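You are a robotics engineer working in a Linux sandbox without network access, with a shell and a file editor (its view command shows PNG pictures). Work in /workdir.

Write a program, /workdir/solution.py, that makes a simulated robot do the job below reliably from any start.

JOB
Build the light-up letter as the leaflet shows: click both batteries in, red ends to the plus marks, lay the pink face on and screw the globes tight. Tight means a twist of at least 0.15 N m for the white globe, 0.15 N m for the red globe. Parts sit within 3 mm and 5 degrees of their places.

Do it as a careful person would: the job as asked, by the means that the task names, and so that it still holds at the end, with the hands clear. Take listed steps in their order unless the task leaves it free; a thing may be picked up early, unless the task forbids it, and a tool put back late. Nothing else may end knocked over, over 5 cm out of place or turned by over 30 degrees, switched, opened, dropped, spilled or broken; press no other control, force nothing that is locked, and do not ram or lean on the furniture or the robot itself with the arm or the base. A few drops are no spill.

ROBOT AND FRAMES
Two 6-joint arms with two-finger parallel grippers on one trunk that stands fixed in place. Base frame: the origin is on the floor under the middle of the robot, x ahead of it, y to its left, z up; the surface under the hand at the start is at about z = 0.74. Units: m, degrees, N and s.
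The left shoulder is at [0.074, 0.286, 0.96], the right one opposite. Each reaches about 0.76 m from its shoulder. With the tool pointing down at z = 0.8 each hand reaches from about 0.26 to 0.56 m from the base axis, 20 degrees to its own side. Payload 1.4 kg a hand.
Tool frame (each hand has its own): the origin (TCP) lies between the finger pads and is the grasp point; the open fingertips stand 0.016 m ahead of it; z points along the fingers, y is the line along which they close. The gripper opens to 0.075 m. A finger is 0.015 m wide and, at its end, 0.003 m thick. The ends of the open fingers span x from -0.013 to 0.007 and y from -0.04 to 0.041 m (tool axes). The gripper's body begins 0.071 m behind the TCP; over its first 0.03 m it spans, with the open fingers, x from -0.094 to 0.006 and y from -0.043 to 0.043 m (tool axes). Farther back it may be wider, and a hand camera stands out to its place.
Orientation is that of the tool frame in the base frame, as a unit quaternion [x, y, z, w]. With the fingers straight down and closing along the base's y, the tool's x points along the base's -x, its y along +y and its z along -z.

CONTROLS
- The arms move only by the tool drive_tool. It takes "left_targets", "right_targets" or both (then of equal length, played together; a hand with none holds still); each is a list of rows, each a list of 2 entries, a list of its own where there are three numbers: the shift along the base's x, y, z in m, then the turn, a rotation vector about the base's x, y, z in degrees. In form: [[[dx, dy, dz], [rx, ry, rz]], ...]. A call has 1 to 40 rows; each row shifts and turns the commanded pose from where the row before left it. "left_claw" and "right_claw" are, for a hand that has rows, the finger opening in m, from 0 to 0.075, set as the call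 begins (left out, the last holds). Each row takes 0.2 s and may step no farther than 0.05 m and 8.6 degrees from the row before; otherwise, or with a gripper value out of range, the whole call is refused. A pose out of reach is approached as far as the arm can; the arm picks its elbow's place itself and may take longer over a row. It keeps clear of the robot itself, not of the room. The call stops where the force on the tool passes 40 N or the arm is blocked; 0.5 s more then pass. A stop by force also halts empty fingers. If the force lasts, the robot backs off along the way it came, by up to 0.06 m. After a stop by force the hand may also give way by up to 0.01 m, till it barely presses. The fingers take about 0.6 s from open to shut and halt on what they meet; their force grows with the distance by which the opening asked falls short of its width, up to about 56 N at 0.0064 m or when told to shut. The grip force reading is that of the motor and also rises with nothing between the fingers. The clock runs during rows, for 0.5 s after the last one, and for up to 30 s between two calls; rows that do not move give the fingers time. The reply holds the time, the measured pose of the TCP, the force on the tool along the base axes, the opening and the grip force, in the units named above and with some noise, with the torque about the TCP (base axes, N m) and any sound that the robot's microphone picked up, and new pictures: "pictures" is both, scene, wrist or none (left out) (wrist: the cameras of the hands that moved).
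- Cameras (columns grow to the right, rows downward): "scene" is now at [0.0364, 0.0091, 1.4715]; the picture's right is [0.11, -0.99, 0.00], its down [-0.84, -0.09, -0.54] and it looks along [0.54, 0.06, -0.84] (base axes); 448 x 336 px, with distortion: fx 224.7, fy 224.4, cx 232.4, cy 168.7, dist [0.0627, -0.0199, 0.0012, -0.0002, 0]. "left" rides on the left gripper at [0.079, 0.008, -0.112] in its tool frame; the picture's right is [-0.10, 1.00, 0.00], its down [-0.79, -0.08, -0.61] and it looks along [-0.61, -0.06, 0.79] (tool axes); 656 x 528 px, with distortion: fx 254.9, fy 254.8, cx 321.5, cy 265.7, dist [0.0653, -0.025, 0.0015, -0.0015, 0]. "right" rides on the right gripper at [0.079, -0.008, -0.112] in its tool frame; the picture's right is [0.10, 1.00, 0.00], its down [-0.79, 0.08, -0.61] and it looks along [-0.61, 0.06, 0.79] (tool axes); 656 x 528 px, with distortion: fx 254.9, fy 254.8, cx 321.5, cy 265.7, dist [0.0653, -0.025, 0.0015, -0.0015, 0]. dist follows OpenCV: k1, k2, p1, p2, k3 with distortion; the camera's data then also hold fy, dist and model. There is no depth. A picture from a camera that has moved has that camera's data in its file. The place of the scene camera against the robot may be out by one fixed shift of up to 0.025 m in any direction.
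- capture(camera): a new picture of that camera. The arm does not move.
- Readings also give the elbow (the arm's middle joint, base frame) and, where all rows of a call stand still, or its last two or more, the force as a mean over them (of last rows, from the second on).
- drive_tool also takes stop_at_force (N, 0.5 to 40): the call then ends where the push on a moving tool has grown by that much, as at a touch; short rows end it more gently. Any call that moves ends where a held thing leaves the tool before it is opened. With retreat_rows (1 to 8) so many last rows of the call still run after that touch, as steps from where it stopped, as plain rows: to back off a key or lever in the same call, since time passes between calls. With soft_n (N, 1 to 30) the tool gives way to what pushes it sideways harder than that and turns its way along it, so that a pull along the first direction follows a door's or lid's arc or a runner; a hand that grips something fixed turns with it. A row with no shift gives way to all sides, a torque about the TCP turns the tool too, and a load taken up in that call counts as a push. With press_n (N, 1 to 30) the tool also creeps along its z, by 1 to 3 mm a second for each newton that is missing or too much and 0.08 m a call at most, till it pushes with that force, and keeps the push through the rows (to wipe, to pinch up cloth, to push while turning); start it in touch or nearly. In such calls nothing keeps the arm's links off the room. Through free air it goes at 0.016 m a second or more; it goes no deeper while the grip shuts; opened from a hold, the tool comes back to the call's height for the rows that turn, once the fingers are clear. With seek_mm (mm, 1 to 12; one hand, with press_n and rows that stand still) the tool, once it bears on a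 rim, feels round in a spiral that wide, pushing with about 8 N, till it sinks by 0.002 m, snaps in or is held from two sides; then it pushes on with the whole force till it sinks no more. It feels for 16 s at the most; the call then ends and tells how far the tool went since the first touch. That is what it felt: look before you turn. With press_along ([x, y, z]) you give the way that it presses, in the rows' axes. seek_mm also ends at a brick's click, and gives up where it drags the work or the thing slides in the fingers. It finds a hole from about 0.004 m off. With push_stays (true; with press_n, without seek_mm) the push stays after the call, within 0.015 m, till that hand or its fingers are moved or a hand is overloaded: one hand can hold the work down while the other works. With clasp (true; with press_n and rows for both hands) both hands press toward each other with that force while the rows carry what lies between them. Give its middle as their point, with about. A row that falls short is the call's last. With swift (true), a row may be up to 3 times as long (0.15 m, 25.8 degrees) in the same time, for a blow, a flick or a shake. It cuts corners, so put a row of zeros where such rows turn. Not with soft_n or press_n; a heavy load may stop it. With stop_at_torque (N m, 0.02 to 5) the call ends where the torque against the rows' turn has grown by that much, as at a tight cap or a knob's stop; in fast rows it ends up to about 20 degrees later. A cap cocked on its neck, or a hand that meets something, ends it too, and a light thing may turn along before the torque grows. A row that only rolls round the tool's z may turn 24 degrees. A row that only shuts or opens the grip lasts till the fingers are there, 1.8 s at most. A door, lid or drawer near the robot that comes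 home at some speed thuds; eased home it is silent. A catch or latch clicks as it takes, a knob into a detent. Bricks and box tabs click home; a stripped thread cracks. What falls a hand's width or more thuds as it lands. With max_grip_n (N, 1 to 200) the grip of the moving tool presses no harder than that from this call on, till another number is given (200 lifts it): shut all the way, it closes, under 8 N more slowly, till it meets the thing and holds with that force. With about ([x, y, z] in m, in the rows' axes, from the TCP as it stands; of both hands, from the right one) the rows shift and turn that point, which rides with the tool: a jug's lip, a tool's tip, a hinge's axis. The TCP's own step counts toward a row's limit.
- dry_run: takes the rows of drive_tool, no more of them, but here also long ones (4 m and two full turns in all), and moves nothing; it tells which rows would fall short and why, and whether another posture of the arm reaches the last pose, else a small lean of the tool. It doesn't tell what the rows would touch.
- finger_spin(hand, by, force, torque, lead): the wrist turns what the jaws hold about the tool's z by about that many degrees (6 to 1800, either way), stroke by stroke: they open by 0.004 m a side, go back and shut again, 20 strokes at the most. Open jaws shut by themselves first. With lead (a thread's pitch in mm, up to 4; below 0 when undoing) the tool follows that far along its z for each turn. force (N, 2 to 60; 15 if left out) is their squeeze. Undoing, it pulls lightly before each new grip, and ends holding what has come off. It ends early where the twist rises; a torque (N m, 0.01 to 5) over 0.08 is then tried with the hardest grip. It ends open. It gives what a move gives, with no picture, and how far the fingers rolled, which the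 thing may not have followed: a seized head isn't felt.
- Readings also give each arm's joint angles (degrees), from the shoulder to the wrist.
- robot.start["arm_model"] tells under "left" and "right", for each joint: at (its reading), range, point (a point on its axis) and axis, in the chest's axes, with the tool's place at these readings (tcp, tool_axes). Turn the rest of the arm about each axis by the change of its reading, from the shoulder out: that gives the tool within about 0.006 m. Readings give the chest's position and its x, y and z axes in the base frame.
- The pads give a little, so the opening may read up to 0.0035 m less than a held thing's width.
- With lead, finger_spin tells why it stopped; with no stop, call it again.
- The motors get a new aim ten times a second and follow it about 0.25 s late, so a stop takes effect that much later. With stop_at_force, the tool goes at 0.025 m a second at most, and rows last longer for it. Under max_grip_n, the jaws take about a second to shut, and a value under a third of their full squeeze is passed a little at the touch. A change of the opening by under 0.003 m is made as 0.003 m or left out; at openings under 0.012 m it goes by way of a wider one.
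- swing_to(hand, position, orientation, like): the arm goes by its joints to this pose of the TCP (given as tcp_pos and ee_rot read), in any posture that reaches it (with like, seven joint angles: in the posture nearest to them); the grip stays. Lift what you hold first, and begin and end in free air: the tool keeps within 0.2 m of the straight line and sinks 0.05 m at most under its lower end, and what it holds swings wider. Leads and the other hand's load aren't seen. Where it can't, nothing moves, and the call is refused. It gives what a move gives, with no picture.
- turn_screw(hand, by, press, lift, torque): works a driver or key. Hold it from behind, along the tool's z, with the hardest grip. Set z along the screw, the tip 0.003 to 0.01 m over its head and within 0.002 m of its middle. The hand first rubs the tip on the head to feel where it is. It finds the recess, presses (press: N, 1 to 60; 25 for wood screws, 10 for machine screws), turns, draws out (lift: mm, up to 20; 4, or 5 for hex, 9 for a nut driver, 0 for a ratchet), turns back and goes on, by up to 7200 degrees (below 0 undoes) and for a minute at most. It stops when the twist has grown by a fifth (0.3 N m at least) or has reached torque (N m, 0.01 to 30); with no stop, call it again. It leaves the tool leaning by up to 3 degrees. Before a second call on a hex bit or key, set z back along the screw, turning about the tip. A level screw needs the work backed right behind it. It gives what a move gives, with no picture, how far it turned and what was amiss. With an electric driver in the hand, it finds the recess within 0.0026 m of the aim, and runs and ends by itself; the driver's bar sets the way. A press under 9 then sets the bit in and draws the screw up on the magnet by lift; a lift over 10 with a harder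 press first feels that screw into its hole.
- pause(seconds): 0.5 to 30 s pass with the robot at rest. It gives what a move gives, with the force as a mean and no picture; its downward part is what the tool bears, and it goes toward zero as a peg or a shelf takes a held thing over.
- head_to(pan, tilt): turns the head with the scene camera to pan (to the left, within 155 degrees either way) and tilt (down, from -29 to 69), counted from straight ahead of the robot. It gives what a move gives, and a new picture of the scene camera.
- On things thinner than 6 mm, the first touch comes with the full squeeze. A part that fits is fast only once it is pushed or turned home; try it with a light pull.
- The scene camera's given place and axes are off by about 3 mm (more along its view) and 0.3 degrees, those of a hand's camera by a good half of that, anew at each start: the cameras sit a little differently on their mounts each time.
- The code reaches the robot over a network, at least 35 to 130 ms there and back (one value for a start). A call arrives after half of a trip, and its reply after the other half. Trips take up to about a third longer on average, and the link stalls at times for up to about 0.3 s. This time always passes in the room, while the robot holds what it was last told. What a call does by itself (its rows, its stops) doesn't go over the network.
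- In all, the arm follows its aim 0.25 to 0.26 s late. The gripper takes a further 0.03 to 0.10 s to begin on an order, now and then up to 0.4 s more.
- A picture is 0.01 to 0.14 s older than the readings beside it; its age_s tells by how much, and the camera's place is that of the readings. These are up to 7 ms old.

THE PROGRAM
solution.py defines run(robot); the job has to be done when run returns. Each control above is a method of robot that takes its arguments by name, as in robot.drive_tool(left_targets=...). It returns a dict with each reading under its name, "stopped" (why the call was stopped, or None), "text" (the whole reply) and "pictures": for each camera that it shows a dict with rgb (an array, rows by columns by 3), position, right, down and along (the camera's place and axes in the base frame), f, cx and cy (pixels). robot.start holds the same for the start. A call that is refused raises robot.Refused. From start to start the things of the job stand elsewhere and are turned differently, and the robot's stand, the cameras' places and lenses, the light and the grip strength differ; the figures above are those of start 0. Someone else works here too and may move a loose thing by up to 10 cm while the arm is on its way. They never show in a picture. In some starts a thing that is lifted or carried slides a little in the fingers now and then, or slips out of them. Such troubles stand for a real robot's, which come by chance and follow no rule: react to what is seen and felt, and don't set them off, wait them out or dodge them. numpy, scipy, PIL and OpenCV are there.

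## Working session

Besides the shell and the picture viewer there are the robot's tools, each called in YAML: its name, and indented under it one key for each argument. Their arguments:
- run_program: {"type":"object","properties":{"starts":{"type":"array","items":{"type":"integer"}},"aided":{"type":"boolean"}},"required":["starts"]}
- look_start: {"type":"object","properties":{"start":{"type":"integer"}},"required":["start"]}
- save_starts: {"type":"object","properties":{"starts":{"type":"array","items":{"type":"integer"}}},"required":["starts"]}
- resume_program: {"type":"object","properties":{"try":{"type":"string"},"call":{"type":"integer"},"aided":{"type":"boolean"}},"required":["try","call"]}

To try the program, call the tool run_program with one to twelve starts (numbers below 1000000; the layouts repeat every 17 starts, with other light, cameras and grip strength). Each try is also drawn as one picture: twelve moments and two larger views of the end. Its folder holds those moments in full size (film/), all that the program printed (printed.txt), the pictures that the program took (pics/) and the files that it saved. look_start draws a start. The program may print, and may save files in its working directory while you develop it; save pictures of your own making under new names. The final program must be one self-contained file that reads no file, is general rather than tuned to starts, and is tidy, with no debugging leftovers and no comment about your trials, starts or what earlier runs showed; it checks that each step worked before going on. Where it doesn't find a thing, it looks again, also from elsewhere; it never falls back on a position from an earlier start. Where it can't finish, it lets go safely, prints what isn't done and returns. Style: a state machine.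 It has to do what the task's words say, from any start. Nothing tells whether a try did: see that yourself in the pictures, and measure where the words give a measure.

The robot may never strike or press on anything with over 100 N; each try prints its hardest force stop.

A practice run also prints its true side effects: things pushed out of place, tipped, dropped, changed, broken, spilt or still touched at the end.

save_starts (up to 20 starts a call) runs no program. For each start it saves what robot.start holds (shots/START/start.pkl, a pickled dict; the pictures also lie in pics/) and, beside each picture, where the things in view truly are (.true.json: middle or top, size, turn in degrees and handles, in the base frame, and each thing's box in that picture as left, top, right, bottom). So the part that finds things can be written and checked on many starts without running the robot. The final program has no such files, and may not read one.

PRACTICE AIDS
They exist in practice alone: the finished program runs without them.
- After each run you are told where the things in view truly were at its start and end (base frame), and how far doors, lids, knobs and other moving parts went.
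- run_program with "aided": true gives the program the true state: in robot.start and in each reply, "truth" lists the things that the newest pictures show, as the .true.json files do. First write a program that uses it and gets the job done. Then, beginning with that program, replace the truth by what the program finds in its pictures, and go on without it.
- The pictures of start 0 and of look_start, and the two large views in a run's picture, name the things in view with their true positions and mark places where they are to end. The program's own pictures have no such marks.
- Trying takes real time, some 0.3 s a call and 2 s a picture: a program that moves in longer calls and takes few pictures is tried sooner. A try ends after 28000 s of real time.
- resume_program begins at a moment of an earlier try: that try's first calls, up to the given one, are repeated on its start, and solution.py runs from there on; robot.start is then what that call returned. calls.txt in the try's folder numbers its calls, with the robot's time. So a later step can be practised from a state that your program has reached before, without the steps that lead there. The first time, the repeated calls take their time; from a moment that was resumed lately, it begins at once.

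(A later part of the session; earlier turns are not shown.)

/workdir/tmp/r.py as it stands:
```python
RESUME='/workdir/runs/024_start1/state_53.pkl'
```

```bash
cd /workdir; cat src/g_bench.py src/h_plan.py
```

```text
# ---------------------------------------------------------------- the bench

KINDS = ("cell", "face", "white", "red")                      # in the leaflet's order
SIGHT = 0.42                                                  # a hand camera tells parts this far off

# How far a part may be from where it is thought to be (mm, degrees), and the edges that prove it.
LYING = {"cell": ((5, 5, 2), (0.1, 4, 8), 22), "face": ((5, 5, 4), (1.5, 1.5, 4), 60),
         "white": ((5, 5, 0.6), 0.1, 22), "red": ((5, 5, 0.6), 0.1, 22)}
HELD = {"cell": ((3, 0.3, 2), (0.3, 8, 0.3), 22), "face": (3, (2, 5, 2), 60),
        "white": ((1, 0.3, 1), 0.1, 15), "red": ((1, 0.3, 1), 0.1, 15)}


def seats_of(kind):
    if kind in POST_COLOURS:
        return [post for post, colour in enumerate(POST_COLOURS) if colour == kind]
    return list(range(len(HOLDERS) if kind == "cell" else 1))


class Relief:
    """A height map of the kit in millimetre cells, to tell what hides what."""

    CORNER = np.array([-0.25, -0.55])

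    def __init__(self):
        self.heights = np.full((600, 1100), -BOARD_THICK, np.float32)

    def fill(self, outline, height):
        cells = np.round((np.asarray(outline)[:, 1::-1] - self.CORNER[::-1]) * 8000).astype(np.int32)
        cv2.fillPoly(self.heights, [cells], float(height), shift=3)

    def disc(self, middle, radius, height):
        self.fill(arc([middle[0], middle[1], 0], radius, 0, 360, 20), height)

    def at(self, points):
        cells = np.round((points[..., :2] - self.CORNER) * 1000).astype(int)
        return self.heights[np.clip(cells[..., 0], 0, 599), np.clip(cells[..., 1], 0, 1099)]

    def shows(self, points, eye):
        rays = points[:, None] + unit(eye - points)[:, None] * np.arange(0.004, 0.11, 0.0012)[:, None]
        return ~(self.at(rays) > rays[..., 2] + 0.0004).any(1)


class Part:
    """A loose thing: its kind, its pose in the kit frame, and its seat once it is built in."""

    def __init__(self, kind, pose):
        self.kind, self.pose, self.seat = kind, pose, None
        self.in_hand = None                                   # its pose in the tool frame
        self.turned, self.tight = 0.0, False                  # of a globe on its post

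    def hulls(self):
        """Convex pieces that cover it, in its own frame."""
        if self.kind == "face":
            ring = letter(0)[:, :3]
            stem, near = ring[:, 1] < 0, ring[:, 0] < 0.001
            pieces = (stem & ~near, stem & near, ~stem & near, ~stem & (ring[:, 0] > -0.005))
            return [np.vstack([ring[piece], ring[piece] + UP * FACE_THICK]) for piece in pieces]
        if self.kind == "cell":
            axes = ((0, 1, 0), (0, 0, 1))
            return [np.vstack([arc([x, 0, 0], CELL_RADIUS, 0, 360, 10, axes)[:, :3] for x in (CELL_FOOT, CELL_HEAD)])]
        rings = [arc(UP * np.sin(a) * GLOBE_RADIUS, np.cos(a) * GLOBE_RADIUS, 0, 360, 14)[:, :3]
                 for a in np.arange(-75, 76, 25) * DEG]
        return [np.vstack(rings + [arc(-UP * GLOBE_HEIGHT, 0.008, 0, 360, 8)[:, :3]])]

    def edges(self, eye):
        if self.kind == "face":
            return face_edges(eye)
        if self.kind == "cell":
            return cell_edges(eye)
        return globe_edges(eye, RED if self.kind == "red" else ANY)


class Bench(Rig):
    """The robot together with what it knows of the kit."""

    def __init__(self, robot):
        super().__init__(robot)
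        self.parts, self.plus_ends = [], [0, 0]
        self.arm = None                                       # the arm at work

    def loose(self, kind):
        return [part for part in self.parts if part.kind == kind and part.seat is None and part.in_hand is None]

    def seated(self, kind):
        return [part for part in self.parts if part.kind == kind and part.seat is not None]

    def slack_globes(self):
        return [globe for globe in self.seated("white") + self.seated("red") if not globe.tight]

    def due(self):
        """The kind of part that the leaflet asks for next."""
        return next((kind for kind in KINDS if self.free_seats(kind)), None)

    def relief(self, without=None):
        relief = Relief()
        relief.fill(box(BOARD[0], BOARD[1], -BOARD[2], BOARD[2]), 0)
        for *sides, height in BLOCKS:
            relief.fill(box(*sides), height)
        relief.fill(letter(0), RIM)
        relief.fill(letter(0, WALL), 0.003)
        for post in POSTS:
            relief.disc(post, 0.008, RIM)
        lying = [part for part in self.parts if part is not without and part.in_hand is None]
        for part in lying:
            if part.kind == "face":
                relief.fill(apply(part.pose, letter(0)[:, :3]), part.pose[2, 3] + FACE_THICK)
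        for post in POSTS:
            relief.disc(post, THREAD_RADIUS, THREAD_TOP)
            relief.disc(post, 0.0025, POST_TOP)
        for part in lying:
            if part.kind == "cell":
                outline = np.c_[box(CELL_FOOT, CELL_HEAD, -CELL_RADIUS, CELL_RADIUS), np.zeros(4)]
                relief.fill(apply(part.pose, outline), part.pose[2, 3] + 0.8 * CELL_RADIUS)
            elif part.kind != "face":
                for radius, height in ((1.0, 0.2), (0.85, 0.7), (0.55, 1.0)):
                    relief.disc(part.pose[:2, 3], radius * GLOBE_RADIUS, part.pose[2, 3] + height * GLOBE_RADIUS)
        return relief

    def fixed_edges(self, eye, relief, board):
        """The edges in sight of the letter as it now stands, with or without those of the board."""
        parts = [foot_edges(eye)] + [board_edges(eye)] * board
        if self.seated("face"):
            lid = self.seated("face")[0].pose
            edges = face_edges(apply(inverse(lid), eye), holes=False)
            parts.append(np.c_[apply(lid, edges[:, :3]), edges[:, 3:]])
        else:
            full = [part.seat for part in self.seated("cell")]
            empty = [(HOLDERS[k], self.plus_ends[k]) for k in range(2) if k not in full]
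            parts.append(open_shell_edges(eye, empty))
        edges = np.vstack(parts)
        return edges[relief.shows(edges[:, :3], eye)]

    def picture(self, arm):
        """The hand camera's view from where the arm stands, placed by the arm's readings."""
        for _ in range(3):
            before = arm.joints
            self.play(arm, pictures="wrist")
            if np.abs(arm.joints - before).max() < 1.0 * DEG:
                break
        view = View(self.reply["pictures"][arm.side])
        view.pose = arm.tool() @ arm.mount
        view.hide_hand(arm.tool(), arm.width)
        return view

    def calibrate_mount(self, arm):
        """Finds how the camera truly sits on the hand, from the outline of the fingers."""
        view = View(self.robot.start["pictures"][arm.side])
        view.pose, anchor = arm.mount, pose_of(arm.mount[:3, 3])
        edges = finger_edges(arm.width) - np.r_[view.eye, np.zeros(6)]
        match = view.fit(lambda pose: edges, anchor, spread(3, 0.12), 10, 0.5)
        if match.holds(45, 0.65):
            arm.mount = anchor @ inverse(match.pose) @ arm.mount
        return match.holds(45, 0.65)

    def register(self, view, doubt, board=True):
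        """Fits the camera's pose to the kit's fixed edges."""
        anchor, relief = pose_of(view.eye), self.relief()

        def model(pose):
            eye = apply(anchor @ inverse(pose), view.eye)
            return self.fixed_edges(eye, relief, board) - np.r_[view.eye, np.zeros(6)]

        sigma = np.sqrt(np.diag(doubt))
        pixels = view.focal[0] * (sigma[:3].max() / view.eye[2] + sigma[3:].max())
        match = view.fit(model, anchor, np.linalg.inv(doubt), max(6, 2.5 * pixels), 1.5)
        match.pose = anchor @ inverse(match.pose) @ view.pose
        return match

    def register_anew(self, arm, view):
        """Allows that the kit has shifted, and seeks it in the picture."""
        state, covariance = arm.state, arm.covariance
        arm.covariance = covariance + np.diag(np.r_[0.02, 0.02, 0.002, 3 * DEG, np.full(6, DEG), np.zeros(12)] ** 2)
        found = best_poses(seek_kit(view, 0, (np.zeros(2), (0.12, 0.12)), np.arange(-30, 31, 3) * DEG), 0.1, 2)
        for shift in [np.eye(4)] + found:
            kit = pose_of(state[:3], rot(UP * state[3])) @ shift
            arm.state = np.r_[kit[:3, 3], heading(kit), state[4:]]
            view.pose = arm.tool() @ arm.mount
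            match = self.register(view, arm.camera_doubt())
            if match.holds(100, 0.7):
                return True, match
        arm.state, arm.covariance = state, covariance
        return False, None

    def look(self, arm):
        """Takes a picture and corrects the arm's idea of where it is."""
        view = self.picture(arm)
        hand = view.hidden.copy()
        if arm.load:
            for hull in arm.load.hulls():
                view.hide(apply(arm.tool() @ arm.load.in_hand, hull), 5)
        arm.loosen(0.001, 0.3 * DEG)                          # the shell has play in its chocks
        match = self.register(view, arm.camera_doubt(), board=False)
        if not match.holds(70, 0.8):
            match = self.register(view, arm.camera_doubt())
        view.placed = match.holds(20, 0.6)
        if not view.placed and not arm.load:
            view.placed, match = self.register_anew(arm, view)
        if view.placed:
            arm.learn(match.pose, match.information)
        view.pose = arm.tool() @ arm.mount
        view.hidden = hand
        return view

    def fit_part(self, view, part, pose, prior, reach=10):
        relief = self.relief(without=part)

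        def model(pose):
            edges = part.edges(apply(inverse(pose), view.eye))
            return edges[relief.shows(apply(pose, edges[:, :3]), view.eye)]

        return view.fit(model, pose, prior, reach, 0.7, 0.6)

    def refit(self, view, part):
        """Sharpens the pose of a loose part.  Tells whether it is seen there."""
        shift, turn, inliers = LYING[part.kind]
        prior = spread(np.minimum(shift, 1.5) if part in self.parts else shift, turn, part.pose)
        match = self.fit_part(view, part, part.pose, prior)
        if match.holds(inliers, 0.55):
            part.pose = match.pose
            if part.kind in POST_COLOURS:
                part.pose[2, 3] = GLOBE_HEIGHT
        return match.holds(inliers, 0.55)

    def refit_held(self, view, arm):
        """Finds how the part now sits in the fingers.  Tells whether it is seen there."""
        part, tool = arm.load, arm.tool()
        shift, turn, inliers = HELD[part.kind]
        match = self.fit_part(view, part, tool @ part.in_hand, spread(shift, turn, tool), 16)
        if match.holds(inliers, 0.5):
            part.in_hand = inverse(tool) @ match.pose
        return match.holds(inliers, 0.5)

    def globe_height(self, view, globe):
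        """How high the middle of a globe stands on its post, or None if it is not seen there."""
        match = self.fit_part(view, globe, globe.pose, spread((0.5, 0.5, 5), 0.1))
        return match.pose[2, 3] if match.holds(22, 0.55) else None

    def in_sight(self, view, part, share):
        points = apply(part.pose, np.vstack(part.hulls()))
        seen = view.sample(view.hidden, points[None])[1][0] & self.relief(without=part).shows(points, view.eye)
        return seen.mean() > share and np.linalg.norm(view.eye - part.pose[:3, 3]) < SIGHT

    def scan(self, view):
        """Brings the list of loose parts up to date with what a view shows."""
        if not self.seated("face"):
            self.plus_ends = [known or plus_end(view, holder) for known, holder in zip(self.plus_ends, HOLDERS)]
        hand = view.hidden.copy()
        for part in self.parts:
            if part.seat is not None or part.in_hand is not None:
                pose = part.pose if part.in_hand is None else self.arm.tool() @ part.in_hand
                for hull in part.hulls():
                    view.hide(apply(pose, hull), 3)
        for kind in KINDS:
            for part in self.loose(kind):
                if self.in_sight(view, part, 0.85) and not self.refit(view, part):
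                    self.parts.remove(part)
            for pose in seek_parts(view, kind) if self.free_seats(kind) else []:
                self.consider(view, Part(kind, pose))
        view.hidden = hand

    def consider(self, view, part):
        """Lists a newly sighted part, if it bears a closer look."""
        if part.kind == "face":
            part.pose = raised(part.pose, -FACE_THICK / 2)
        if part.kind == "white" and self.relief().at(part.pose[:3, 3]) > 0.001:
            return
        apart = {"cell": 0.013, "face": np.inf}.get(part.kind, 0.025)
        if any(np.linalg.norm(gap(other.pose, part.pose)[:2]) < apart for other in self.loose(part.kind)):
            return
        if self.in_sight(view, part, 0.7) and self.refit(view, part):
            self.parts.append(part)

    def free_seats(self, kind):
        taken = [part.seat for part in self.seated(kind)]
        return [seat for seat in seats_of(kind) if seat not in taken]


# ---------------------------------------------------------------- planning

LEANS = np.array([0, 10, 20, 30, 38, 45]) * DEG
OPENINGS = {"cell": 0.034, "face": 0.075, "white": 0.055, "red": 0.055}      # to take a part
PARTINGS = {"cell": 0.024, "face": 0.068, "white": 0.046, "red": 0.046}      # to let go of it
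WIDTHS = {"cell": 0.0135, "face": 0.0535, "white": 0.0325, "red": 0.0325}    # as read when held
HOVERS = {"cell": 0.012, "face": 0.012, "white": 0.030, "red": 0.030}        # fingers clear of it
# Grips on the face whose closing line passes near its centre of mass: cost, place, bearing.
FACE_GRIPS = ((0, (0.030, -0.052), 0), (1, (0.016, -0.052), 0), (2, (-0.0415, 0.0313), 53))
GLOBE_IN_HAND = np.array([0, 0, 0.003])
CELL_SEAT, GLOBE_START, GLOBE_SEAT = 0.0148, 0.0625, 0.0560                  # heights of their middles
CELL_TILT = 10 * DEG                                                         # a battery goes in blue end first
BACKDROP = BOARD[1] + 0.03                                                   # the leaflet leans back from here


def hand_shape(arm, width):
    """Points on the fingers, the gripper's body and the camera, each with the room it needs below."""
    points = []
    for side in (-1, 1):
        corners = finger_outline(width, side)
        rim = np.vstack([line(a, b, 6, 0)[:, :3] for a, b in zip(corners, corners[1:])])
        points += [np.c_[rim + [0, side * y, 0], np.zeros(len(rim))] for y in (0, 0.004)]
    body = lattice(((-0.044, 0), (0.051, 0.046)), -0.071, 0.01).reshape(-1, 3)
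    camera = [apply(arm.mount, lattice(((0, 0), (0.022, 0.022)), z, 0.0105).reshape(-1, 3)) for z in (0.004, -0.022)]
    bulk = np.vstack([body] + camera)
    return np.vstack(points + [np.c_[bulk, np.full(len(bulk), 0.008)]])


def has_room(relief, shape, tool):
    points = apply(tool, shape[:, :3])
    return (points @ [1, 0, -0.2]).max() < BACKDROP and (points[:, 2] - shape[:, 3] > relief.at(points)).all()


def pinch(point, bearing, lean, depth=0.0045):
    """The tool pose whose pads are centred on a point and reach this far below it."""
    ahead, _, height = (FINGER @ tool_axes(0, lean).T).T
    tip = height.argmin()
    level = height[tip] + depth
    middle = (np.interp(level, height[tip::-1], ahead[tip::-1]) + np.interp(level, height[tip:], ahead[tip:])) / 2
    return pose_of(point - rot(UP * bearing) @ [middle, 0, level], tool_axes(bearing, lean))


def clasp(middle, bearing, lean):
    """The tool pose that holds a globe."""
    axes = tool_axes(bearing, lean)
    return pose_of(middle - axes @ GLOBE_IN_HAND, axes)


def grips(arm, part):
    """Tool poses that take a part where it lies, each with a cost, the best first."""
    middle, outward, options = part.pose[:3, 3], arm.outward(part.pose[:3, 3]), []
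    for lean in LEANS:
        if part.kind == "cell":
            options += [(0, pinch(middle, heading(part.pose) + flip, lean)) for flip in (0, np.pi)]
        elif part.kind == "face":
            for cost, place, way in FACE_GRIPS:
                point = apply(part.pose, [*place, FACE_THICK / 2])
                depth = np.clip(point[2] - 0.0015, 0.002, 0.005)
                options += [(cost, pinch(point, heading(part.pose) + way * DEG + flip, lean, depth)) for flip in (0, np.pi)]
        else:
            options += [(0, clasp(middle, outward + turn * DEG, lean)) for turn in (0, -25, 25, -55, 55, -90, 90)]
    costs = [cost + abs(lean_of(tool) / DEG - 12) / 10 + abs(wrap(bearing_of(tool) - outward)) for cost, tool in options]
    return sorted(zip(costs, (tool for _, tool in options)), key=lambda option: option[0])


def strain(arm, tool, rise):
    """The cost of the arm's posture at a pose; infinite if it cannot come down to it."""
    joints = arm.solve(tool, margin=5 * DEG)
    if joints is None or arm.solve(raised(tool, rise), joints, 4 * DEG) is None:
        return np.inf
    return max(0, 50 - joints[2] / DEG) / 12 + abs(joints[5]) / 2


def sweep(arm, tool, middle, relief, most=110 * DEG):
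    """The least and the greatest bearing to which the tool can be spun about a post."""
    shape, outward, ends = hand_shape(arm, PARTINGS["white"]), arm.outward(middle), []
    for way in (-1, 1):
        joints, end = None, None
        for bearing in outward + way * np.arange(0, most, 6 * DEG):
            pose = spun(tool, middle, bearing - bearing_of(tool))
            joints = arm.solve(pose, joints, 6 * DEG)
            if joints is None or not has_room(relief, shape, pose):
                break
            end = bearing
        ends.append(end)
    return (outward, outward) if None in ends else tuple(ends)


class Plan:
    """How one arm is to take a part and where it is to put it."""

    def __init__(self, cost, arm, part, grip, opening, goal, seat):
        self.cost, self.arm, self.part, self.opening, self.goal, self.seat = cost, arm, part, opening, goal, seat
        self.grip = inverse(part.pose) @ grip                 # the tool's pose in the part's frame


class Planner(Bench):
    """Chooses arms, grips and places."""

    def seat_pose(self, kind, seat):
        if kind == "face":
            return pose_of(UP * RIM)
        if kind == "cell":
            return pose_of(np.r_[HOLDERS[seat], CELL_SEAT], rot(UP * np.arccos(self.plus_ends[seat])))
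        return pose_of(np.r_[POSTS[seat], GLOBE_START])

    def feasible_grips(self, arm, part):
        relief, options = self.relief(without=part), []
        wide, narrow = (hand_shape(arm, widths[part.kind]) for widths in (OPENINGS, PARTINGS))
        for cost, tool in grips(arm, part):
            if has_room(relief, wide, tool):
                options.append((cost + strain(arm, tool, 0.04), tool, OPENINGS[part.kind]))
            elif has_room(relief, narrow, tool):
                options.append((cost + strain(arm, tool, 0.04) + 2, tool, PARTINGS[part.kind]))
        return sorted((option for option in options if option[0] < np.inf), key=lambda option: option[0])

    def placing(self, arm, part, grip, goal, relief):
        """The cost of putting a part held like this at a goal, and the goal with its heading settled."""
        tool = goal @ inverse(part.pose) @ grip
        if part.kind in POST_COLOURS:
            low, high = sweep(arm, tool, goal[:3, 3], relief, 45 * DEG)
            if high - low < 20 * DEG:
                return np.inf, goal
            goal = spun(goal, goal[:3, 3], (low + 3 * high) / 4 - bearing_of(tool))
            tool = goal @ inverse(part.pose) @ grip
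        tools = [tool]
        if part.kind == "cell":
            tools.append(goal @ pose_of(UP * 0.008, rot([0, -CELL_TILT, 0])) @ inverse(goal) @ tool)
        shape = hand_shape(arm, PARTINGS[part.kind])
        return max(strain(arm, tool, 0.04) if has_room(relief, shape, tool) else np.inf for tool in tools), goal

    def best_plan(self, part, options, goal, seat=None):
        best, relief = Plan(np.inf, None, part, part.pose, 0, goal, seat), self.relief(without=part)
        for arm, feasible in options.items():
            for cost, grip, opening in feasible:
                if cost < best.cost:
                    more, settled = self.placing(arm, part, grip, goal, relief)
                    if cost + more < best.cost:
                        best = Plan(cost + more, arm, part, grip, opening, settled, seat)
        return best

    def next_plan(self, kind):
        """Shares the loose parts of a kind out among its free seats and gives the first move."""
        parts, seats = self.loose(kind), self.free_seats(kind)
        options = [{arm: self.feasible_grips(arm, part) for arm in self.arms.values()} for part in parts]
        plans = [[self.best_plan(part, feasible, self.seat_pose(kind, seat), seat)
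                  for part, feasible in zip(parts, options)] for seat in seats]
        pairs = zip(*linear_sum_assignment([[min(plan.cost, 100) for plan in row] for row in plans]))
        for seat, part in pairs:
            if plans[seat][part].arm:
                return plans[seat][part]
        raise Setback("no way was found to bring a part to its place")

    def screwing(self, globe):
        """The arm, the lean and the range of bearings that turn a globe best."""
        middle, relief, options = globe.pose[:3, 3], self.relief(without=globe), []
        for arm in self.arms.values():
            for lean in LEANS:
                low, high = sweep(arm, clasp(middle, 0, lean), middle, relief, 92 * DEG)
                merit = high - low - 1.5 * lean + 0.6 * (arm is self.arm)
                options += [(merit, arm, lean, low, high)] * int(high - low > 20 * DEG)
        if not options:
            raise Setback("a globe cannot be reached")
        return max(options, key=lambda option: option[0])[1:]
```

```bash
cd /workdir; cat src/i_job.py; cat tmp/dev.py tmp/quick.py tmp/sum.sh
```

```text
# ---------------------------------------------------------------- the job

TIGHT = 0.22                # N m by which the twist has to grow; the task asks for 0.15
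SCREW_GRIP = 26             # N; the pads slip long before a thread could strip
THREAD_TURN = 1100 * DEG    # from a globe's first bite to its seat
PATIENCE = 6                # setbacks borne in one step
# Views over the left half of the board, mirrored for the right: place, turn and lean of the hand.
SURVEY = (((-0.02, 0.16, 0.19), 0, 0), ((0.03, 0.03, 0.13), -40, 25), ((0.04, 0.05, 0.11), 25, 25))
TOUR = (((-0.04, 0.28, 0.17), 0, 0), ((0.06, 0.26, 0.15), -35, 10), ((0.06, 0.22, 0.15), 40, 10),
        ((-0.05, 0.08, 0.17), 0, 0), ((0.08, 0.06, 0.15), 0, 10), ((-0.02, 0.18, 0.17), 90, 0))
NAMES = {"cell": "battery", "face": "face", "white": "white globe", "red": "red globe"}


class Job(Planner):
    """The state machine.  Each state is a method that returns the next state."""

    def __init__(self, robot):
        super().__init__(robot)
        self.plan, self.setbacks = None, 0

    def run(self):
        state = self.survey
        while state:
            try:
                state = state()
            except (Setback, self.robot.Refused) as setback:
                print("Setback:", setback)
                self.setbacks += 1
                state = self.recover if self.setbacks <= PATIENCE else self.give_up

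    # -- moves that the states share

    def safe_height(self):
        return self.relief().heights.max() + 0.045

    def aloft(self, arm, pose, height=None):
        """The pose at the height for travel, drawn toward the shoulder as far as reach demands."""
        pose = raised(pose, max(0, (height or self.safe_height()) - pose[2, 3]))
        inward = rot(UP * arm.outward(pose[:3, 3])) @ [-0.01, 0, 0]
        for step in range(15):
            drawn = pose_of(pose[:3, 3] + step * inward, pose[:3, :3])
            if arm.solve(drawn, margin=3 * DEG) is not None:
                return drawn
        return pose

    def travel(self, arm, pose, width=None):
        """Goes up, over and to a stop above a pose."""
        if self.arm not in (None, arm):
            self.park(self.arm)
        self.arm = arm
        if arm.tool()[2, 3] < self.safe_height() - 0.01:
            self.move(arm, self.aloft(arm, arm.tool()), pace=0.015)
        self.move(arm, self.aloft(arm, pose), width=width)

    def park(self, arm):
        outside = 0.40 if arm.side == "left" else -0.40
        rest = inverse(arm.kit) @ pose_of([0.33, outside, 0.97], tool_axes(0, 10 * DEG))
        self.move(arm, self.aloft(arm, arm.tool(), 0.16), rest)

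    def view_from(self, side, place, turn, lean):
        """Looks at that hand's half of the board and notes what is there."""
        arm, mirror = self.arms[side], 1 if side == "left" else -1
        place = np.array(place) * [1, mirror, 1]
        self.travel(arm, pose_of(place, tool_axes(arm.outward(place) + mirror * turn * DEG, lean * DEG)), 0.075)
        view = self.look(arm)
        if view.placed:
            self.scan(view)
        return view.placed

    def holds(self, arm, kind):
        return abs(arm.width - WIDTHS[kind]) < 0.0035

    def watch_load(self, arm):
        """Makes sure that the part is still in the fingers, and finds how it sits there."""
        view = self.look(arm)
        if not self.holds(arm, arm.load.kind):
            raise Setback("the part has left the fingers")
        return self.refit_held(view, arm) and view.placed

    def let_go(self, arm):
        part = arm.load
        self.relax(arm)
        part.pose = arm.tool() @ part.in_hand
        self.work_fingers(arm, PARTINGS[part.kind])
        part.in_hand = arm.load = None

    def tool_for(self, along=0.0, up=0.0, tilt=0.0):
        """Where the tool has to be to bring its load to the plan's goal, or thus far off it."""
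        return self.plan.goal @ pose_of([along, 0, up], rot([0, -tilt, 0])) @ inverse(self.plan.part.in_hand)

    def load_height(self, arm):
        return (arm.tool() @ arm.load.in_hand)[2, 3]

    def circle(self, arm, middle, lean, first, last):
        """The track that takes the fingers round a globe from one bearing to another."""
        bearings = np.linspace(first, last, int(abs(last - first) / (8.2 * DEG)) + 2)
        return self.solve_all(arm, [clasp(middle, bearing, lean) for bearing in bearings[1:]])

    def built_in(self, part):
        part.seat, part.pose, self.setbacks = self.plan.seat, self.plan.goal, 0

    # -- states: finding things

    def survey(self):
        """Finds the kit, then teaches each arm where it truly is."""
        scene = View(self.robot.start["pictures"]["scene"])
        area = (np.array([0.42, 0]), (0.25, 0.35))
        kit = best_poses(seek_kit(scene, TABLE_HEIGHT + BOARD_THICK, area, np.arange(-40, 41, 4) * DEG), 0)[0]
        for arm in self.arms.values():
            self.calibrate_mount(arm)
            arm.state[:4] = np.r_[kit[:3, 3], heading(kit)]
        self.park(self.arms["right"])
        for side in self.arms:
            for viewpoint in SURVEY:
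                self.view_from(side, *viewpoint)
        return self.choose

    def choose(self):
        """Takes up the next step of the leaflet."""
        if self.slack_globes():
            return self.screw
        if self.due() is None:
            return self.finish
        if not self.loose(self.due()) or (self.due() == "cell" and not all(self.plus_ends)):
            return self.search
        self.plan = self.next_plan(self.due())
        return self.approach

    def search(self):
        """Looks the bench over until what the next step needs has been seen."""
        for side in sorted(self.arms, key=lambda side: self.arms[side] is not self.arm):
            for viewpoint in TOUR:
                self.view_from(side, *viewpoint)
                if self.loose(self.due()) and all(self.plus_ends):
                    return self.choose
        self.setbacks += PATIENCE // 2
        raise Setback("the " + NAMES[self.due()] + " was not found")

    # -- states: fetching

    def approach(self):
        """Goes above the part and makes sure that it still lies as planned for."""
        arm, part = self.plan.arm, self.plan.part
        planned = part.pose
        self.travel(arm, part.pose @ self.plan.grip, self.plan.opening)
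        self.scan(self.look(arm))
        if part not in self.parts or np.linalg.norm(gap(planned, part.pose)[:3]) > 0.008:
            return self.choose
        return self.pick

    def pick(self):
        """Lines the fingers up by sight, goes down, shuts them and lifts."""
        arm, part = self.plan.arm, self.plan.part
        for _ in range(3):
            self.settle(arm, raised(part.pose @ self.plan.grip, HOVERS[part.kind]), within=0.0015, tries=3)
            if not self.refit(self.look(arm), part):
                self.parts.remove(part)
                raise Setback("the " + NAMES[part.kind] + " is no longer where it was")
            if np.linalg.norm(gap(arm.tool(), part.pose @ self.plan.grip)[:2]) < 0.0025:
                break
        self.stroke(arm, part.pose @ self.plan.grip)
        self.work_fingers(arm, 0)
        if not self.holds(arm, part.kind):
            raise Setback("the fingers did not close on the " + NAMES[part.kind])
        part.in_hand, arm.load = inverse(arm.tool()) @ part.pose, part
        if part.kind != "face":
            part.in_hand[1, 3] = 0
        if part.kind == "cell":
            along = unit(part.in_hand[:3, 0] * [1, 0, 1])
            part.in_hand[:3, :3] = rot(np.cross(part.in_hand[:3, 0], along)) @ part.in_hand[:3, :3]
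        self.stroke(arm, raised(arm.tool(), 0.02))
        return self.carry

    def carry(self):
        """Brings the part over its place and lines it up."""
        arm, part = self.plan.arm, self.plan.part
        ready = {"cell": (0.003, 0.024, CELL_TILT), "face": (0, 0.032)}.get(part.kind, (0, 0.015))
        self.travel(arm, self.tool_for(*ready))
        self.watch_load(arm)
        for _ in range(3):
            self.settle(arm, self.tool_for(*ready), tries=3)
            seen = self.watch_load(arm)
            if seen and np.linalg.norm(gap(arm.tool(), self.tool_for(*ready))[:2]) < 0.0017:
                break
        return {"cell": self.click_in, "face": self.lay_on}.get(part.kind, self.start_thread)

    # -- states: building

    def click_in(self):
        """Blue end first: down onto the clips, back against the end wall, level, and press."""
        arm, cell = self.plan.arm, self.plan.part
        self.sounds = ""
        landing = self.tool_for(0.003, 0.009, CELL_TILT)
        self.press(arm, (landing, 0), (landing, 2.5), (self.tool_for(-0.0025, 0.009, CELL_TILT), 2.5),
                   (self.tool_for(-0.0015, 0.004), 3), (self.tool_for(-0.0005, 0.002), 11))
        if "snap" not in self.sounds:
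            self.press(arm, *[(self.tool_for(along, 0.002), 15) for along in (0, 0.003, -0.003, 0)])
        self.let_go(arm)
        self.stroke(arm, raised(arm.tool(), 0.028))
        return self.push_home

    def push_home(self):
        """Presses the battery with the shut fingertips if it has not been heard to snap in."""
        arm, cell, goal = self.plan.arm, self.plan.part, self.plan.goal
        for presses in range(3, -1, -1):
            seen = self.refit(self.look(arm), cell)
            if "snap" in self.sounds:
                self.built_in(cell)
                return self.choose
            if not (seen and presses and np.abs(gap(goal, cell.pose)[:2]).max() < 0.006):
                raise Setback("the battery did not click in")
            top = apply(cell.pose, [np.clip(0.15 * cell.pose[2, 0], -0.012, 0.012), 0, CELL_RADIUS])
            tool = pinch(top, bearing_of(arm.tool()), max(lean_of(arm.tool()), 0), 0)
            self.work_fingers(arm, 0)
            self.settle(arm, raised(tool, 0.008))
            self.press(arm, (tool, 0), *[(moved(tool, np.r_[along, 0, -0.002, 0, 0, 0]), 14)
                                         for along in (0, 0.003, -0.003)])
            self.relax(arm)
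            self.stroke(arm, raised(arm.tool(), 0.02))
            self.work_fingers(arm, OPENINGS["cell"])

    def lay_on(self):
        """Lowers the face over the posts onto the rim."""
        arm, face = self.plan.arm, self.plan.part
        self.press(arm, (self.tool_for(), 0), (self.tool_for(), 4))
        if self.load_height(arm) > RIM + 0.004:
            raise Setback("the face did not go down")
        self.let_go(arm)
        self.stroke(arm, raised(arm.tool(), 0.03))
        self.refit(self.look(arm), face)
        self.built_in(face)
        return self.choose

    def start_thread(self):
        """Sets the globe on its post and gives it a first turn under a light push."""
        arm, globe, middle = self.plan.arm, self.plan.part, self.plan.goal[:3, 3]
        tool = self.tool_for()
        self.press(arm, (tool, 0), (tool, 4))
        if abs(self.load_height(arm) - GLOBE_START) > 0.004:
            raise Setback("the globe did not meet the thread")
        low, _ = sweep(arm, tool, middle, self.relief(), 70 * DEG)
        turns = np.arange(0, wrap(bearing_of(tool) - low), 4.5 * DEG)
        globe.seat = self.plan.seat
        self.press(arm, *[(spun(tool, middle, -turn), 5) for turn in turns])
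        self.let_go(arm)
        self.built_in(globe)
        globe.turned = turns[-1]
        return self.screw

    def screw(self):
        """Turns a globe clockwise, stroke by stroke, until it resists twice running."""
        globe = self.slack_globes()[0]
        arm, lean, low, high = self.screwing(globe)
        if np.linalg.norm(gap(arm.tool(), globe.pose)[:3]) > 0.012:
            tool = clasp(globe.pose[:3, 3], (low + high) / 2, lean)
            self.travel(arm, tool, PARTINGS[globe.kind])
            self.look(arm)
            self.settle(arm, raised(tool, HOVERS[globe.kind]), within=0.0015, tries=3)
            self.look(arm)
            self.stroke(arm, tool)
        now, resisted, limit = low + wrap(bearing_of(arm.tool()) - low - np.pi / 2) + np.pi / 2, 0, globe.turned + 1.6 * THREAD_TURN
        while resisted < 2:
            sunk = min(globe.turned / THREAD_TURN, 1) * (GLOBE_START - GLOBE_SEAT)
            globe.pose = pose_of(np.r_[POSTS[globe.seat], GLOBE_START - sunk])
            middle, begin = globe.pose[:3, 3], min(high, max(now, low) + 50 * DEG) if resisted else high
            self.drive(arm, self.circle(arm, middle, lean, now, begin))
            self.work_fingers(arm, 0, SCREW_GRIP)
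            if not self.holds(arm, globe.kind) or np.linalg.norm(gap(arm.tool(), globe.pose)[:2]) > 0.008:
                raise Setback("the fingers have lost the globe")
            track = self.circle(arm, middle, lean, begin, low)
            stop = self.play(arm, [joints + arm.bias for joints in track], stop_at_torque=TIGHT)
            now = begin - (begin - bearing_of(arm.tool()) + 0.5) % (2 * np.pi) + 0.5
            globe.turned += begin - now
            resisted = resisted + 1 if stop and "torque" in stop else 0
            self.work_fingers(arm, PARTINGS[globe.kind])
            if globe.turned > limit:
                raise Setback("the globe does not get tight")
        self.drive(arm, self.circle(arm, middle, lean, now, (low + high) / 2))
        self.stroke(arm, raised(arm.tool(), 0.03))
        height = self.globe_height(self.look(arm), globe)
        globe.tight, self.setbacks = True, 0
        return self.choose

    # -- states: ending and trouble

    def recover(self):
        """Backs off upward after a setback, keeping hold of a part that is still free."""
        arm = self.arm
        if arm is None:
            return self.survey
        if arm.load and arm.load.seat is not None:
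            self.let_go(arm)
        elif arm.load and not self.holds(arm, arm.load.kind):
            self.parts.remove(arm.load)
            arm.load = None
        if not arm.load:
            self.work_fingers(arm, min(arm.width + 0.012, 0.075))
        self.move(arm, self.aloft(arm, arm.tool()), pace=0.008)
        if arm.load:
            return self.carry
        self.scan(self.look(arm))
        return self.choose

    def give_up(self):
        print("Not done:", self.due())
        return None

    def finish(self):
        self.park(self.arm)
        return None


def run(robot):
    Job(robot).run()


import os as _os, pickle as _pickle, sys as _sys, traceback as _tb
np.set_printoptions(precision=3,suppress=True,linewidth=200)
LOG=[]; VIEWS=[]
def mm(v): return str(np.round(np.asarray(v)*1e3,1).tolist()).replace(', ',' ')
def dg(v): return str(np.round(np.asarray(v)/DEG,1).tolist()).replace(', ',' ')
def show(g): return '%s %s'%(mm(g[:3]),dg(g[3:]))
class Rec:
    def __init__(s,robot): s._r=robot; s.start=robot.start; s.Refused=robot.Refused; s.n=0; s.truth=robot.start.get('truth'); s.t=0; LOG.append(('start',{},s._slim(robot.start),0))
    def _slim(s,r):
        d=dict(r); d['pictures']={c:dict(p,rgb=cv2.imencode('.png',np.asarray(p['rgb']),[cv2.IMWRITE_PNG_COMPRESSION,1])[1]) for c,p in (r.get('pictures') or {}).items()}; return d
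    def __getattr__(s,name):
        def f(**kw):
            r=getattr(s._r,name)(**kw); s.n+=1; LOG.append((name,kw,s._slim(r),s.n)); s.t=r.get('time_s',s.t)
            if r.get('truth') and r.get('pictures'): s.truth=r['truth']
            extra=[l for l in r['text'].split('\n') if ('reach' in l or not l.startswith(('time_s','left_','right_','chest','head pan','left joints','right joints','pictures'))) and l and l!='taken']
            if (extra and name!='capture') or r.get('stopped'): say('   [call %d t=%s]'%(s.n,r.get('time_s')),r.get('stopped'),extra)
            return r
        return f
_OUT=open('trace.txt','w')
def say(*a): print(*a,file=_OUT,flush=True)
def dump(): _pickle.dump(LOG,open('log.pkl','wb')); _pickle.dump(VIEWS,open('views.pkl','wb'))
TRUE_NAMES={'cell':'batt','face':'face','white':'white','red':'red'}
def truth_of(b,kind,near):
    T=b.robot.truth or []
    sh=[t for t in (b.robot.start.get('truth') or [])+T if 'shell' in t['name']]
    if sh: truth_of.o=np.array(sh[-1]['centre'])-[.0515,0,.024]
    c=[t for t in T if TRUE_NAMES[kind] in t['name']]
    if not c or not hasattr(truth_of,'o'): return ''
    off={'face':[.0515,0,.004],'cell':[0,0,0]}.get(kind,[0,0,-.002])
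    t=min(c,key=lambda t:np.linalg.norm(np.array(t['centre'])-truth_of.o-off-near))
    return 'true %s yaw %s tilt %s'%(mm(np.array(t['centre'])-truth_of.o-off),t['yaw'],t['tilt'])
def _wrap(cls,name,fn):
    old=getattr(cls,name)
    def f(s,*a,**k): return fn(old,s,*a,**k)
    f.__name__=name; setattr(cls,name,f)
def _reg(old,s,view,doubt,board=True):
    m=old(s,view,doubt,board); say('   look',s.robot.n,'B' if board else 'L',m.inliers,'%.2f'%m.share,show(gap(view.pose,m.pose))); return m
_wrap(Bench,'register',_reg)
def _look(old,s,arm):
    v=old(s,arm); VIEWS.append(dict(n=s.robot.n,side=arm.side,pose=v.pose,tool=arm.tool(),width=arm.width,placed=v.placed,truth=s.robot.truth,parts=[dict(p.__dict__) for p in s.parts],plus=list(s.plus_ends))); return v
_wrap(Bench,'look',_look)
def _fit(old,s,view,part,pose,prior,reach=10):
    m=old(s,view,part,pose,prior,reach)
    if (s.plan and part is s.plan.part) or part.seat is not None or part not in s.parts or m.share<.55: say('     fit',part.kind,'held' if part.in_hand is not None else '',m.inliers,'%.2f'%m.share,'by',show(gap(pose,m.pose)),'at',mm(m.pose[:3,3]),dg(rotvec(m.pose)) if part.kind in('cell','face') else '',truth_of(s,part.kind,m.pose[:3,3]))
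    return m
_wrap(Bench,'fit_part',_fit)
def _rep(tag):
    def fn(old,s,arm,*a,**k):
        n=s.robot.n; r=old(s,arm,*a,**k); t=arm.tool(); T=[x[0] if type(x) is tuple else x for x in a if type(x) is tuple or np.shape(x)==(4,4)]
        say('   ',tag,s.robot.n,'(%d)'%(s.robot.n-n),'err '+show(gap(T[-1],t)) if T else 'tcp '+mm(t[:3,3])+' b %.0f'%(bearing_of(t)/DEG),'load '+mm((t@arm.load.in_hand)[:3,3]) if arm.load else '','F',arm.force,'Mz',arm.moment[2],'w %.1f g %.0f'%(arm.width*1e3,arm.grip)); return r
    return fn
for _n in('settle','stroke','press','work_fingers'): _wrap(Rig,_n,_rep(_n))
def checkpoint(b,state):
    d=dict(b.__dict__); r=d.pop('robot'); d.pop('reply'); d.pop('survey',None)
    if _os.path.exists('state_%d.pkl'%r.n): return
    objs=list(b.arms.values())+b.parts+([b.plan,b.plan.part] if b.plan else [])
    class P(_pickle.Pickler):
        def reducer_override(s,o):
            if type(o).__name__ in('Arm','Part','Plan'): return (Blank,(type(o).__name__,),o.__dict__)
            return NotImplemented
    P(open('state_%d.pkl'%r.n,'wb')).dump((r.n,state,d,getattr(truth_of,'o',None)))
import types as _types
def Blank(name): c=globals()[name]; return c.__new__(c)
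_m=_types.ModuleType('devblank'); _m.Blank=Blank; _sys.modules['devblank']=_m; Blank.__module__='devblank'
def _state(old,s):
    checkpoint(s,old.__name__)
    p=s.plan; say('==',old.__name__,s.robot.n,'t=%s'%s.robot.t,('%s%s %s lean %.0f b %.0f cost %.1f'%(p.part.kind,p.seat,p.arm.side,lean_of(p.part.pose@p.grip)/DEG,bearing_of(p.part.pose@p.grip)/DEG,p.cost)) if old.__name__=='approach' else '')
    try: return old(s)
    except Exception as e: say('!! ',repr(e)); raise
for _n in [n for n in('survey','choose','approach','pick','carry','click_in','lay_on','start_thread','screw','finish','search','recover','set_down','inspect','check_globe','give_up','tighten','read_marks','push_home') if hasattr(Job,n)]: _wrap(Job,_n,_state)
RESUME=STATE=None
def run(robot):
    try:
        if RESUME:
            n,state,d,o=_pickle.load(open(RESUME,'rb')); b=Job.__new__(Job); b.robot=Rec(robot); b.reply=robot.start; b.__dict__.update(d); b.robot.n=n
            if o is not None: truth_of.o=o
            if 'left_width' in robot.start: b.take(robot.start)
            if 'main' in globals(): return main(b)
            b.survey=getattr(b,STATE or state)
        else: b=Job(Rec(robot))
        b.run(); print('calls',b.robot.n,'pictures',len(VIEWS),'time',b.robot.t)
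    except Exception as e: say('!!!! CRASH',_tb.format_exc()); print('CRASH',repr(e))
    finally: dump()

def _noscrew(s):
    g=s.slack_globes()[0]; g.tight=True; a=s.arm; m=g.pose[:3,3]; t=a.tool()
    b=bearing_of(t); o=b+wrap(a.outward(m)-b); s.drive(a,s.circle(a,m,lean_of(t),b,o))
    s.move(a,s.aloft(a,a.tool()),pace=.015); return s.choose
Job.screw=_noscrew
#!/bin/bash
cd /workdir; for d in runs/$(printf %03d $1)_*; do echo "#### $d"; grep -E "^== (appr|search|recover|give|finish|set_down)|!!|call" $d/trace.txt | grep -v "torque grew" | cut -c1-130; done
```

```bash
cd /workdir; cat tmp/build.py tmp/res.sh tmp/off.py; sed -n 1,60p tmp/stats.py; ls runs | tail -20
```

```text
import glob,sys
def source(upto='z'):
    return ''.join(open(f).read() for f in sorted(glob.glob('/workdir/src/*.py')) if f.split('/')[-1][0]<=upto)
if __name__=='__main__':
    s=source()
    for f in sys.argv[1:]: s+='\n'+open(f).read()
    open('/workdir/solution.py','w').write(s.rstrip()+'\n')
    compile(s,'solution.py','exec')
#!/bin/bash
# res.sh RUN CALL [extra]
cd /workdir; D=$(ls -d runs/$(printf %03d $1)_*); echo "RESUME='/workdir/$D/state_$2.pkl'" > tmp/r.py; python3 tmp/build.py tmp/dev.py tmp/r.py $3; ls $D/state_$2.pkl
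import sys,pickle,time,json; sys.path.insert(0,'/workdir/tmp')
from build import source
exec(source()); np.set_printoptions(precision=4,suppress=True,linewidth=200)
def mm(v): return np.round(np.asarray(v)*1e3,1)
def dg(v): return np.round(np.asarray(v)/DEG,1)
def show(g): return '%s mm %s deg'%(mm(g[:3]),dg(g[3:]))
class Fake:
    def __init__(s,start): s.start=start
def nominal(b):
    b.plus_ends=[1,1]
    b.parts=[Part('face',pose_of([0,.255,.010]))]+[Part('cell',pose_of([-.033,y,.011])) for y in(-.165,-.22)]+[Part(k,pose_of([x,y,.021])) for k,x,y in(('white',.067,-.165),('white',.067,-.235),('white',.137,-.27),('red',.067,-.305),('red',.137,-.2))]
def draw(view,items,scale=3,box=None):
    im=cv2.resize(view.image[...,::-1].astype(np.uint8),None,fx=scale,fy=scale,interpolation=cv2.INTER_CUBIC)
    for pts,col in items:
        for p in (view.project(pts)+.5)*scale-.5:
            if np.all(np.abs(p)<5000): cv2.circle(im,(int(round(p[0]*8)),int(round(p[1]*8))),8,col,-1,cv2.LINE_AA,3)
    return im
def around(view,im,pt,w,h,scale=3):
    c=(view.project(np.array([pt]))[0]+.5)*scale
    return cv2.getRectSubPix(im,(w,h),(float(c[0]),float(c[1])))[::-1,::-1].copy()
def sheet(ims,cols,out='/workdir/tmp/a.png'):
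    ims=list(ims)
    while len(ims)%cols: ims.append(np.zeros_like(ims[0]))
    cv2.imwrite(out,np.vstack([np.hstack(ims[i:i+cols]) for i in range(0,len(ims),cols)]))

import glob
def run_dir(n): return glob.glob('/workdir/runs/%03d_*'%n)[0] if type(n) is int else '/workdir/runs/%03d_start%s'%(int(n.split('_')[0]),n.split('_')[1])
class Run:
    def __init__(s,n):
        s.dir=run_dir(n); s.log=pickle.load(open(s.dir+'/log.pkl','rb')); s.views={v['n']:v for v in pickle.load(open(s.dir+'/views.pkl','rb'))}
        s.off=min(s.views)-min(k for _,_,r,k in s.log[1:] if r['pictures'] and 'scene' not in r['pictures']) if s.views else 0
        s.calls={k:(name,kw,r) for name,kw,r,k in s.log}
    def pic(s,n,side):
        p=dict(s.calls[n][2]['pictures'][side]); p['rgb']=cv2.imdecode(p['rgb'],1); return p
    def start(s):
        st=dict(s.log[0][2]); st['pictures']={c:s.pic(0,c) for c in st['pictures']}; return st
    def view(s,n):
        d=s.views[n]; v=View(s.pic(n,d['side'])); v.pose=d['pose']; v.hide_hand(d['tool'],d['width']); v.tool=d['tool']; v.placed=d['placed']; v.d=d; return v
    def bench(s,n):
        b=Job.__new__(Job); d=s.views[n]; b.plus_ends=d['plus']; b.parts=[]; b.plan=None
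        for x in d['parts']: p=Part(x['kind'],x['pose']); p.__dict__.update(x); b.parts.append(p)
        return b
def lags(R,side,lo,hi):
    st=R.start(); a=Arm(st,side); pose=a.chain(a.aim)[0]
    for name,kw,r,n in R.log[1:]:
        if name!='drive_tool' or side+'_targets' not in kw: continue
        for s,t in kw[side+'_targets']: pose=moved(pose,np.r_[s,np.array(t)*DEG])
        a.read(r); aim=a.joints.copy()
        for _ in range(8):
            p,J,_=a.chain(aim); aim=aim+np.linalg.solve(J,gap(p,pose))
        if r['stopped']: pose=a.chain(a.joints)[0]
        if lo<=n<=hi: print(n,len(kw[side+'_targets']),r['time_s'],'q',np.round(a.joints/DEG,2),'lag',np.round((aim-a.joints)/DEG,2),'F',a.force,'M',a.moment)
import types as _types
def Blank(name): c=globals()[name]; return c.__new__(c)
_m=_types.ModuleType('devblank'); _m.Blank=Blank; sys.modules['devblank']=_m
def state(name,n):
    n,st,d,o=pickle.load(open(run_dir(name)+'/state_%d.pkl'%n,'rb')); b=Job.__new__(Job); b.__dict__.update(d); return b
import re,sys,glob,numpy as np
np.set_printoptions(precision=1,suppress=True,linewidth=200)
num=lambda s:np.array(s.split(),float)
S={}
for d in sorted(sum([glob.glob('runs/%03d_*'%int(a)) for a in sys.argv[1:]],[])):
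    st=kind=None; k=0
    for l in open(d+'/trace.txt'):
        if l.startswith('=='):
            w=l.split(); st=w[1]; k=0
            if st=='approach': kind=re.sub(r'\d|None','',w[4]); desc=' '.join(w[4:])
            continue
        m=re.match(r'\s+(stroke|press) (\d+) .*?err \[(.*?)\] \[(.*?)\].*F \[(.*?)\].* w ([\d.]+)',l)
        if m:
            S.setdefault((st,kind if kind not in('white','red') else 'globe',m[1],k),[]).append(np.r_[num(m[3]),num(m[5])[2],float(m[6])]); k+=1
        m=re.match(r'\s+fit (\w+) held (\d+) ([\d.]+) by \[(.*?)\] \[(.*?)\]',l)
        if m and (np.abs(num(m[4])).max()>2.2 or np.abs(num(m[5])).max()>2.5 or float(m[3])<.7): print(d[5:],desc,l.strip()[:150])
for key,v in S.items():
    v=np.array(v); print(key,len(v),'mean',v.mean(0),'sd',v.std(0),'min',v.min(0),'max',v.max(0))
029_start1
029_start28
030_start10
030_start2
030_start28
030_start3
030_start5
030_start7
032_start100
032_start101
032_start102
032_start103
032_start104
032_start105
032_start106
032_start107
032_start108
032_start109
032_start110
032_start111
```

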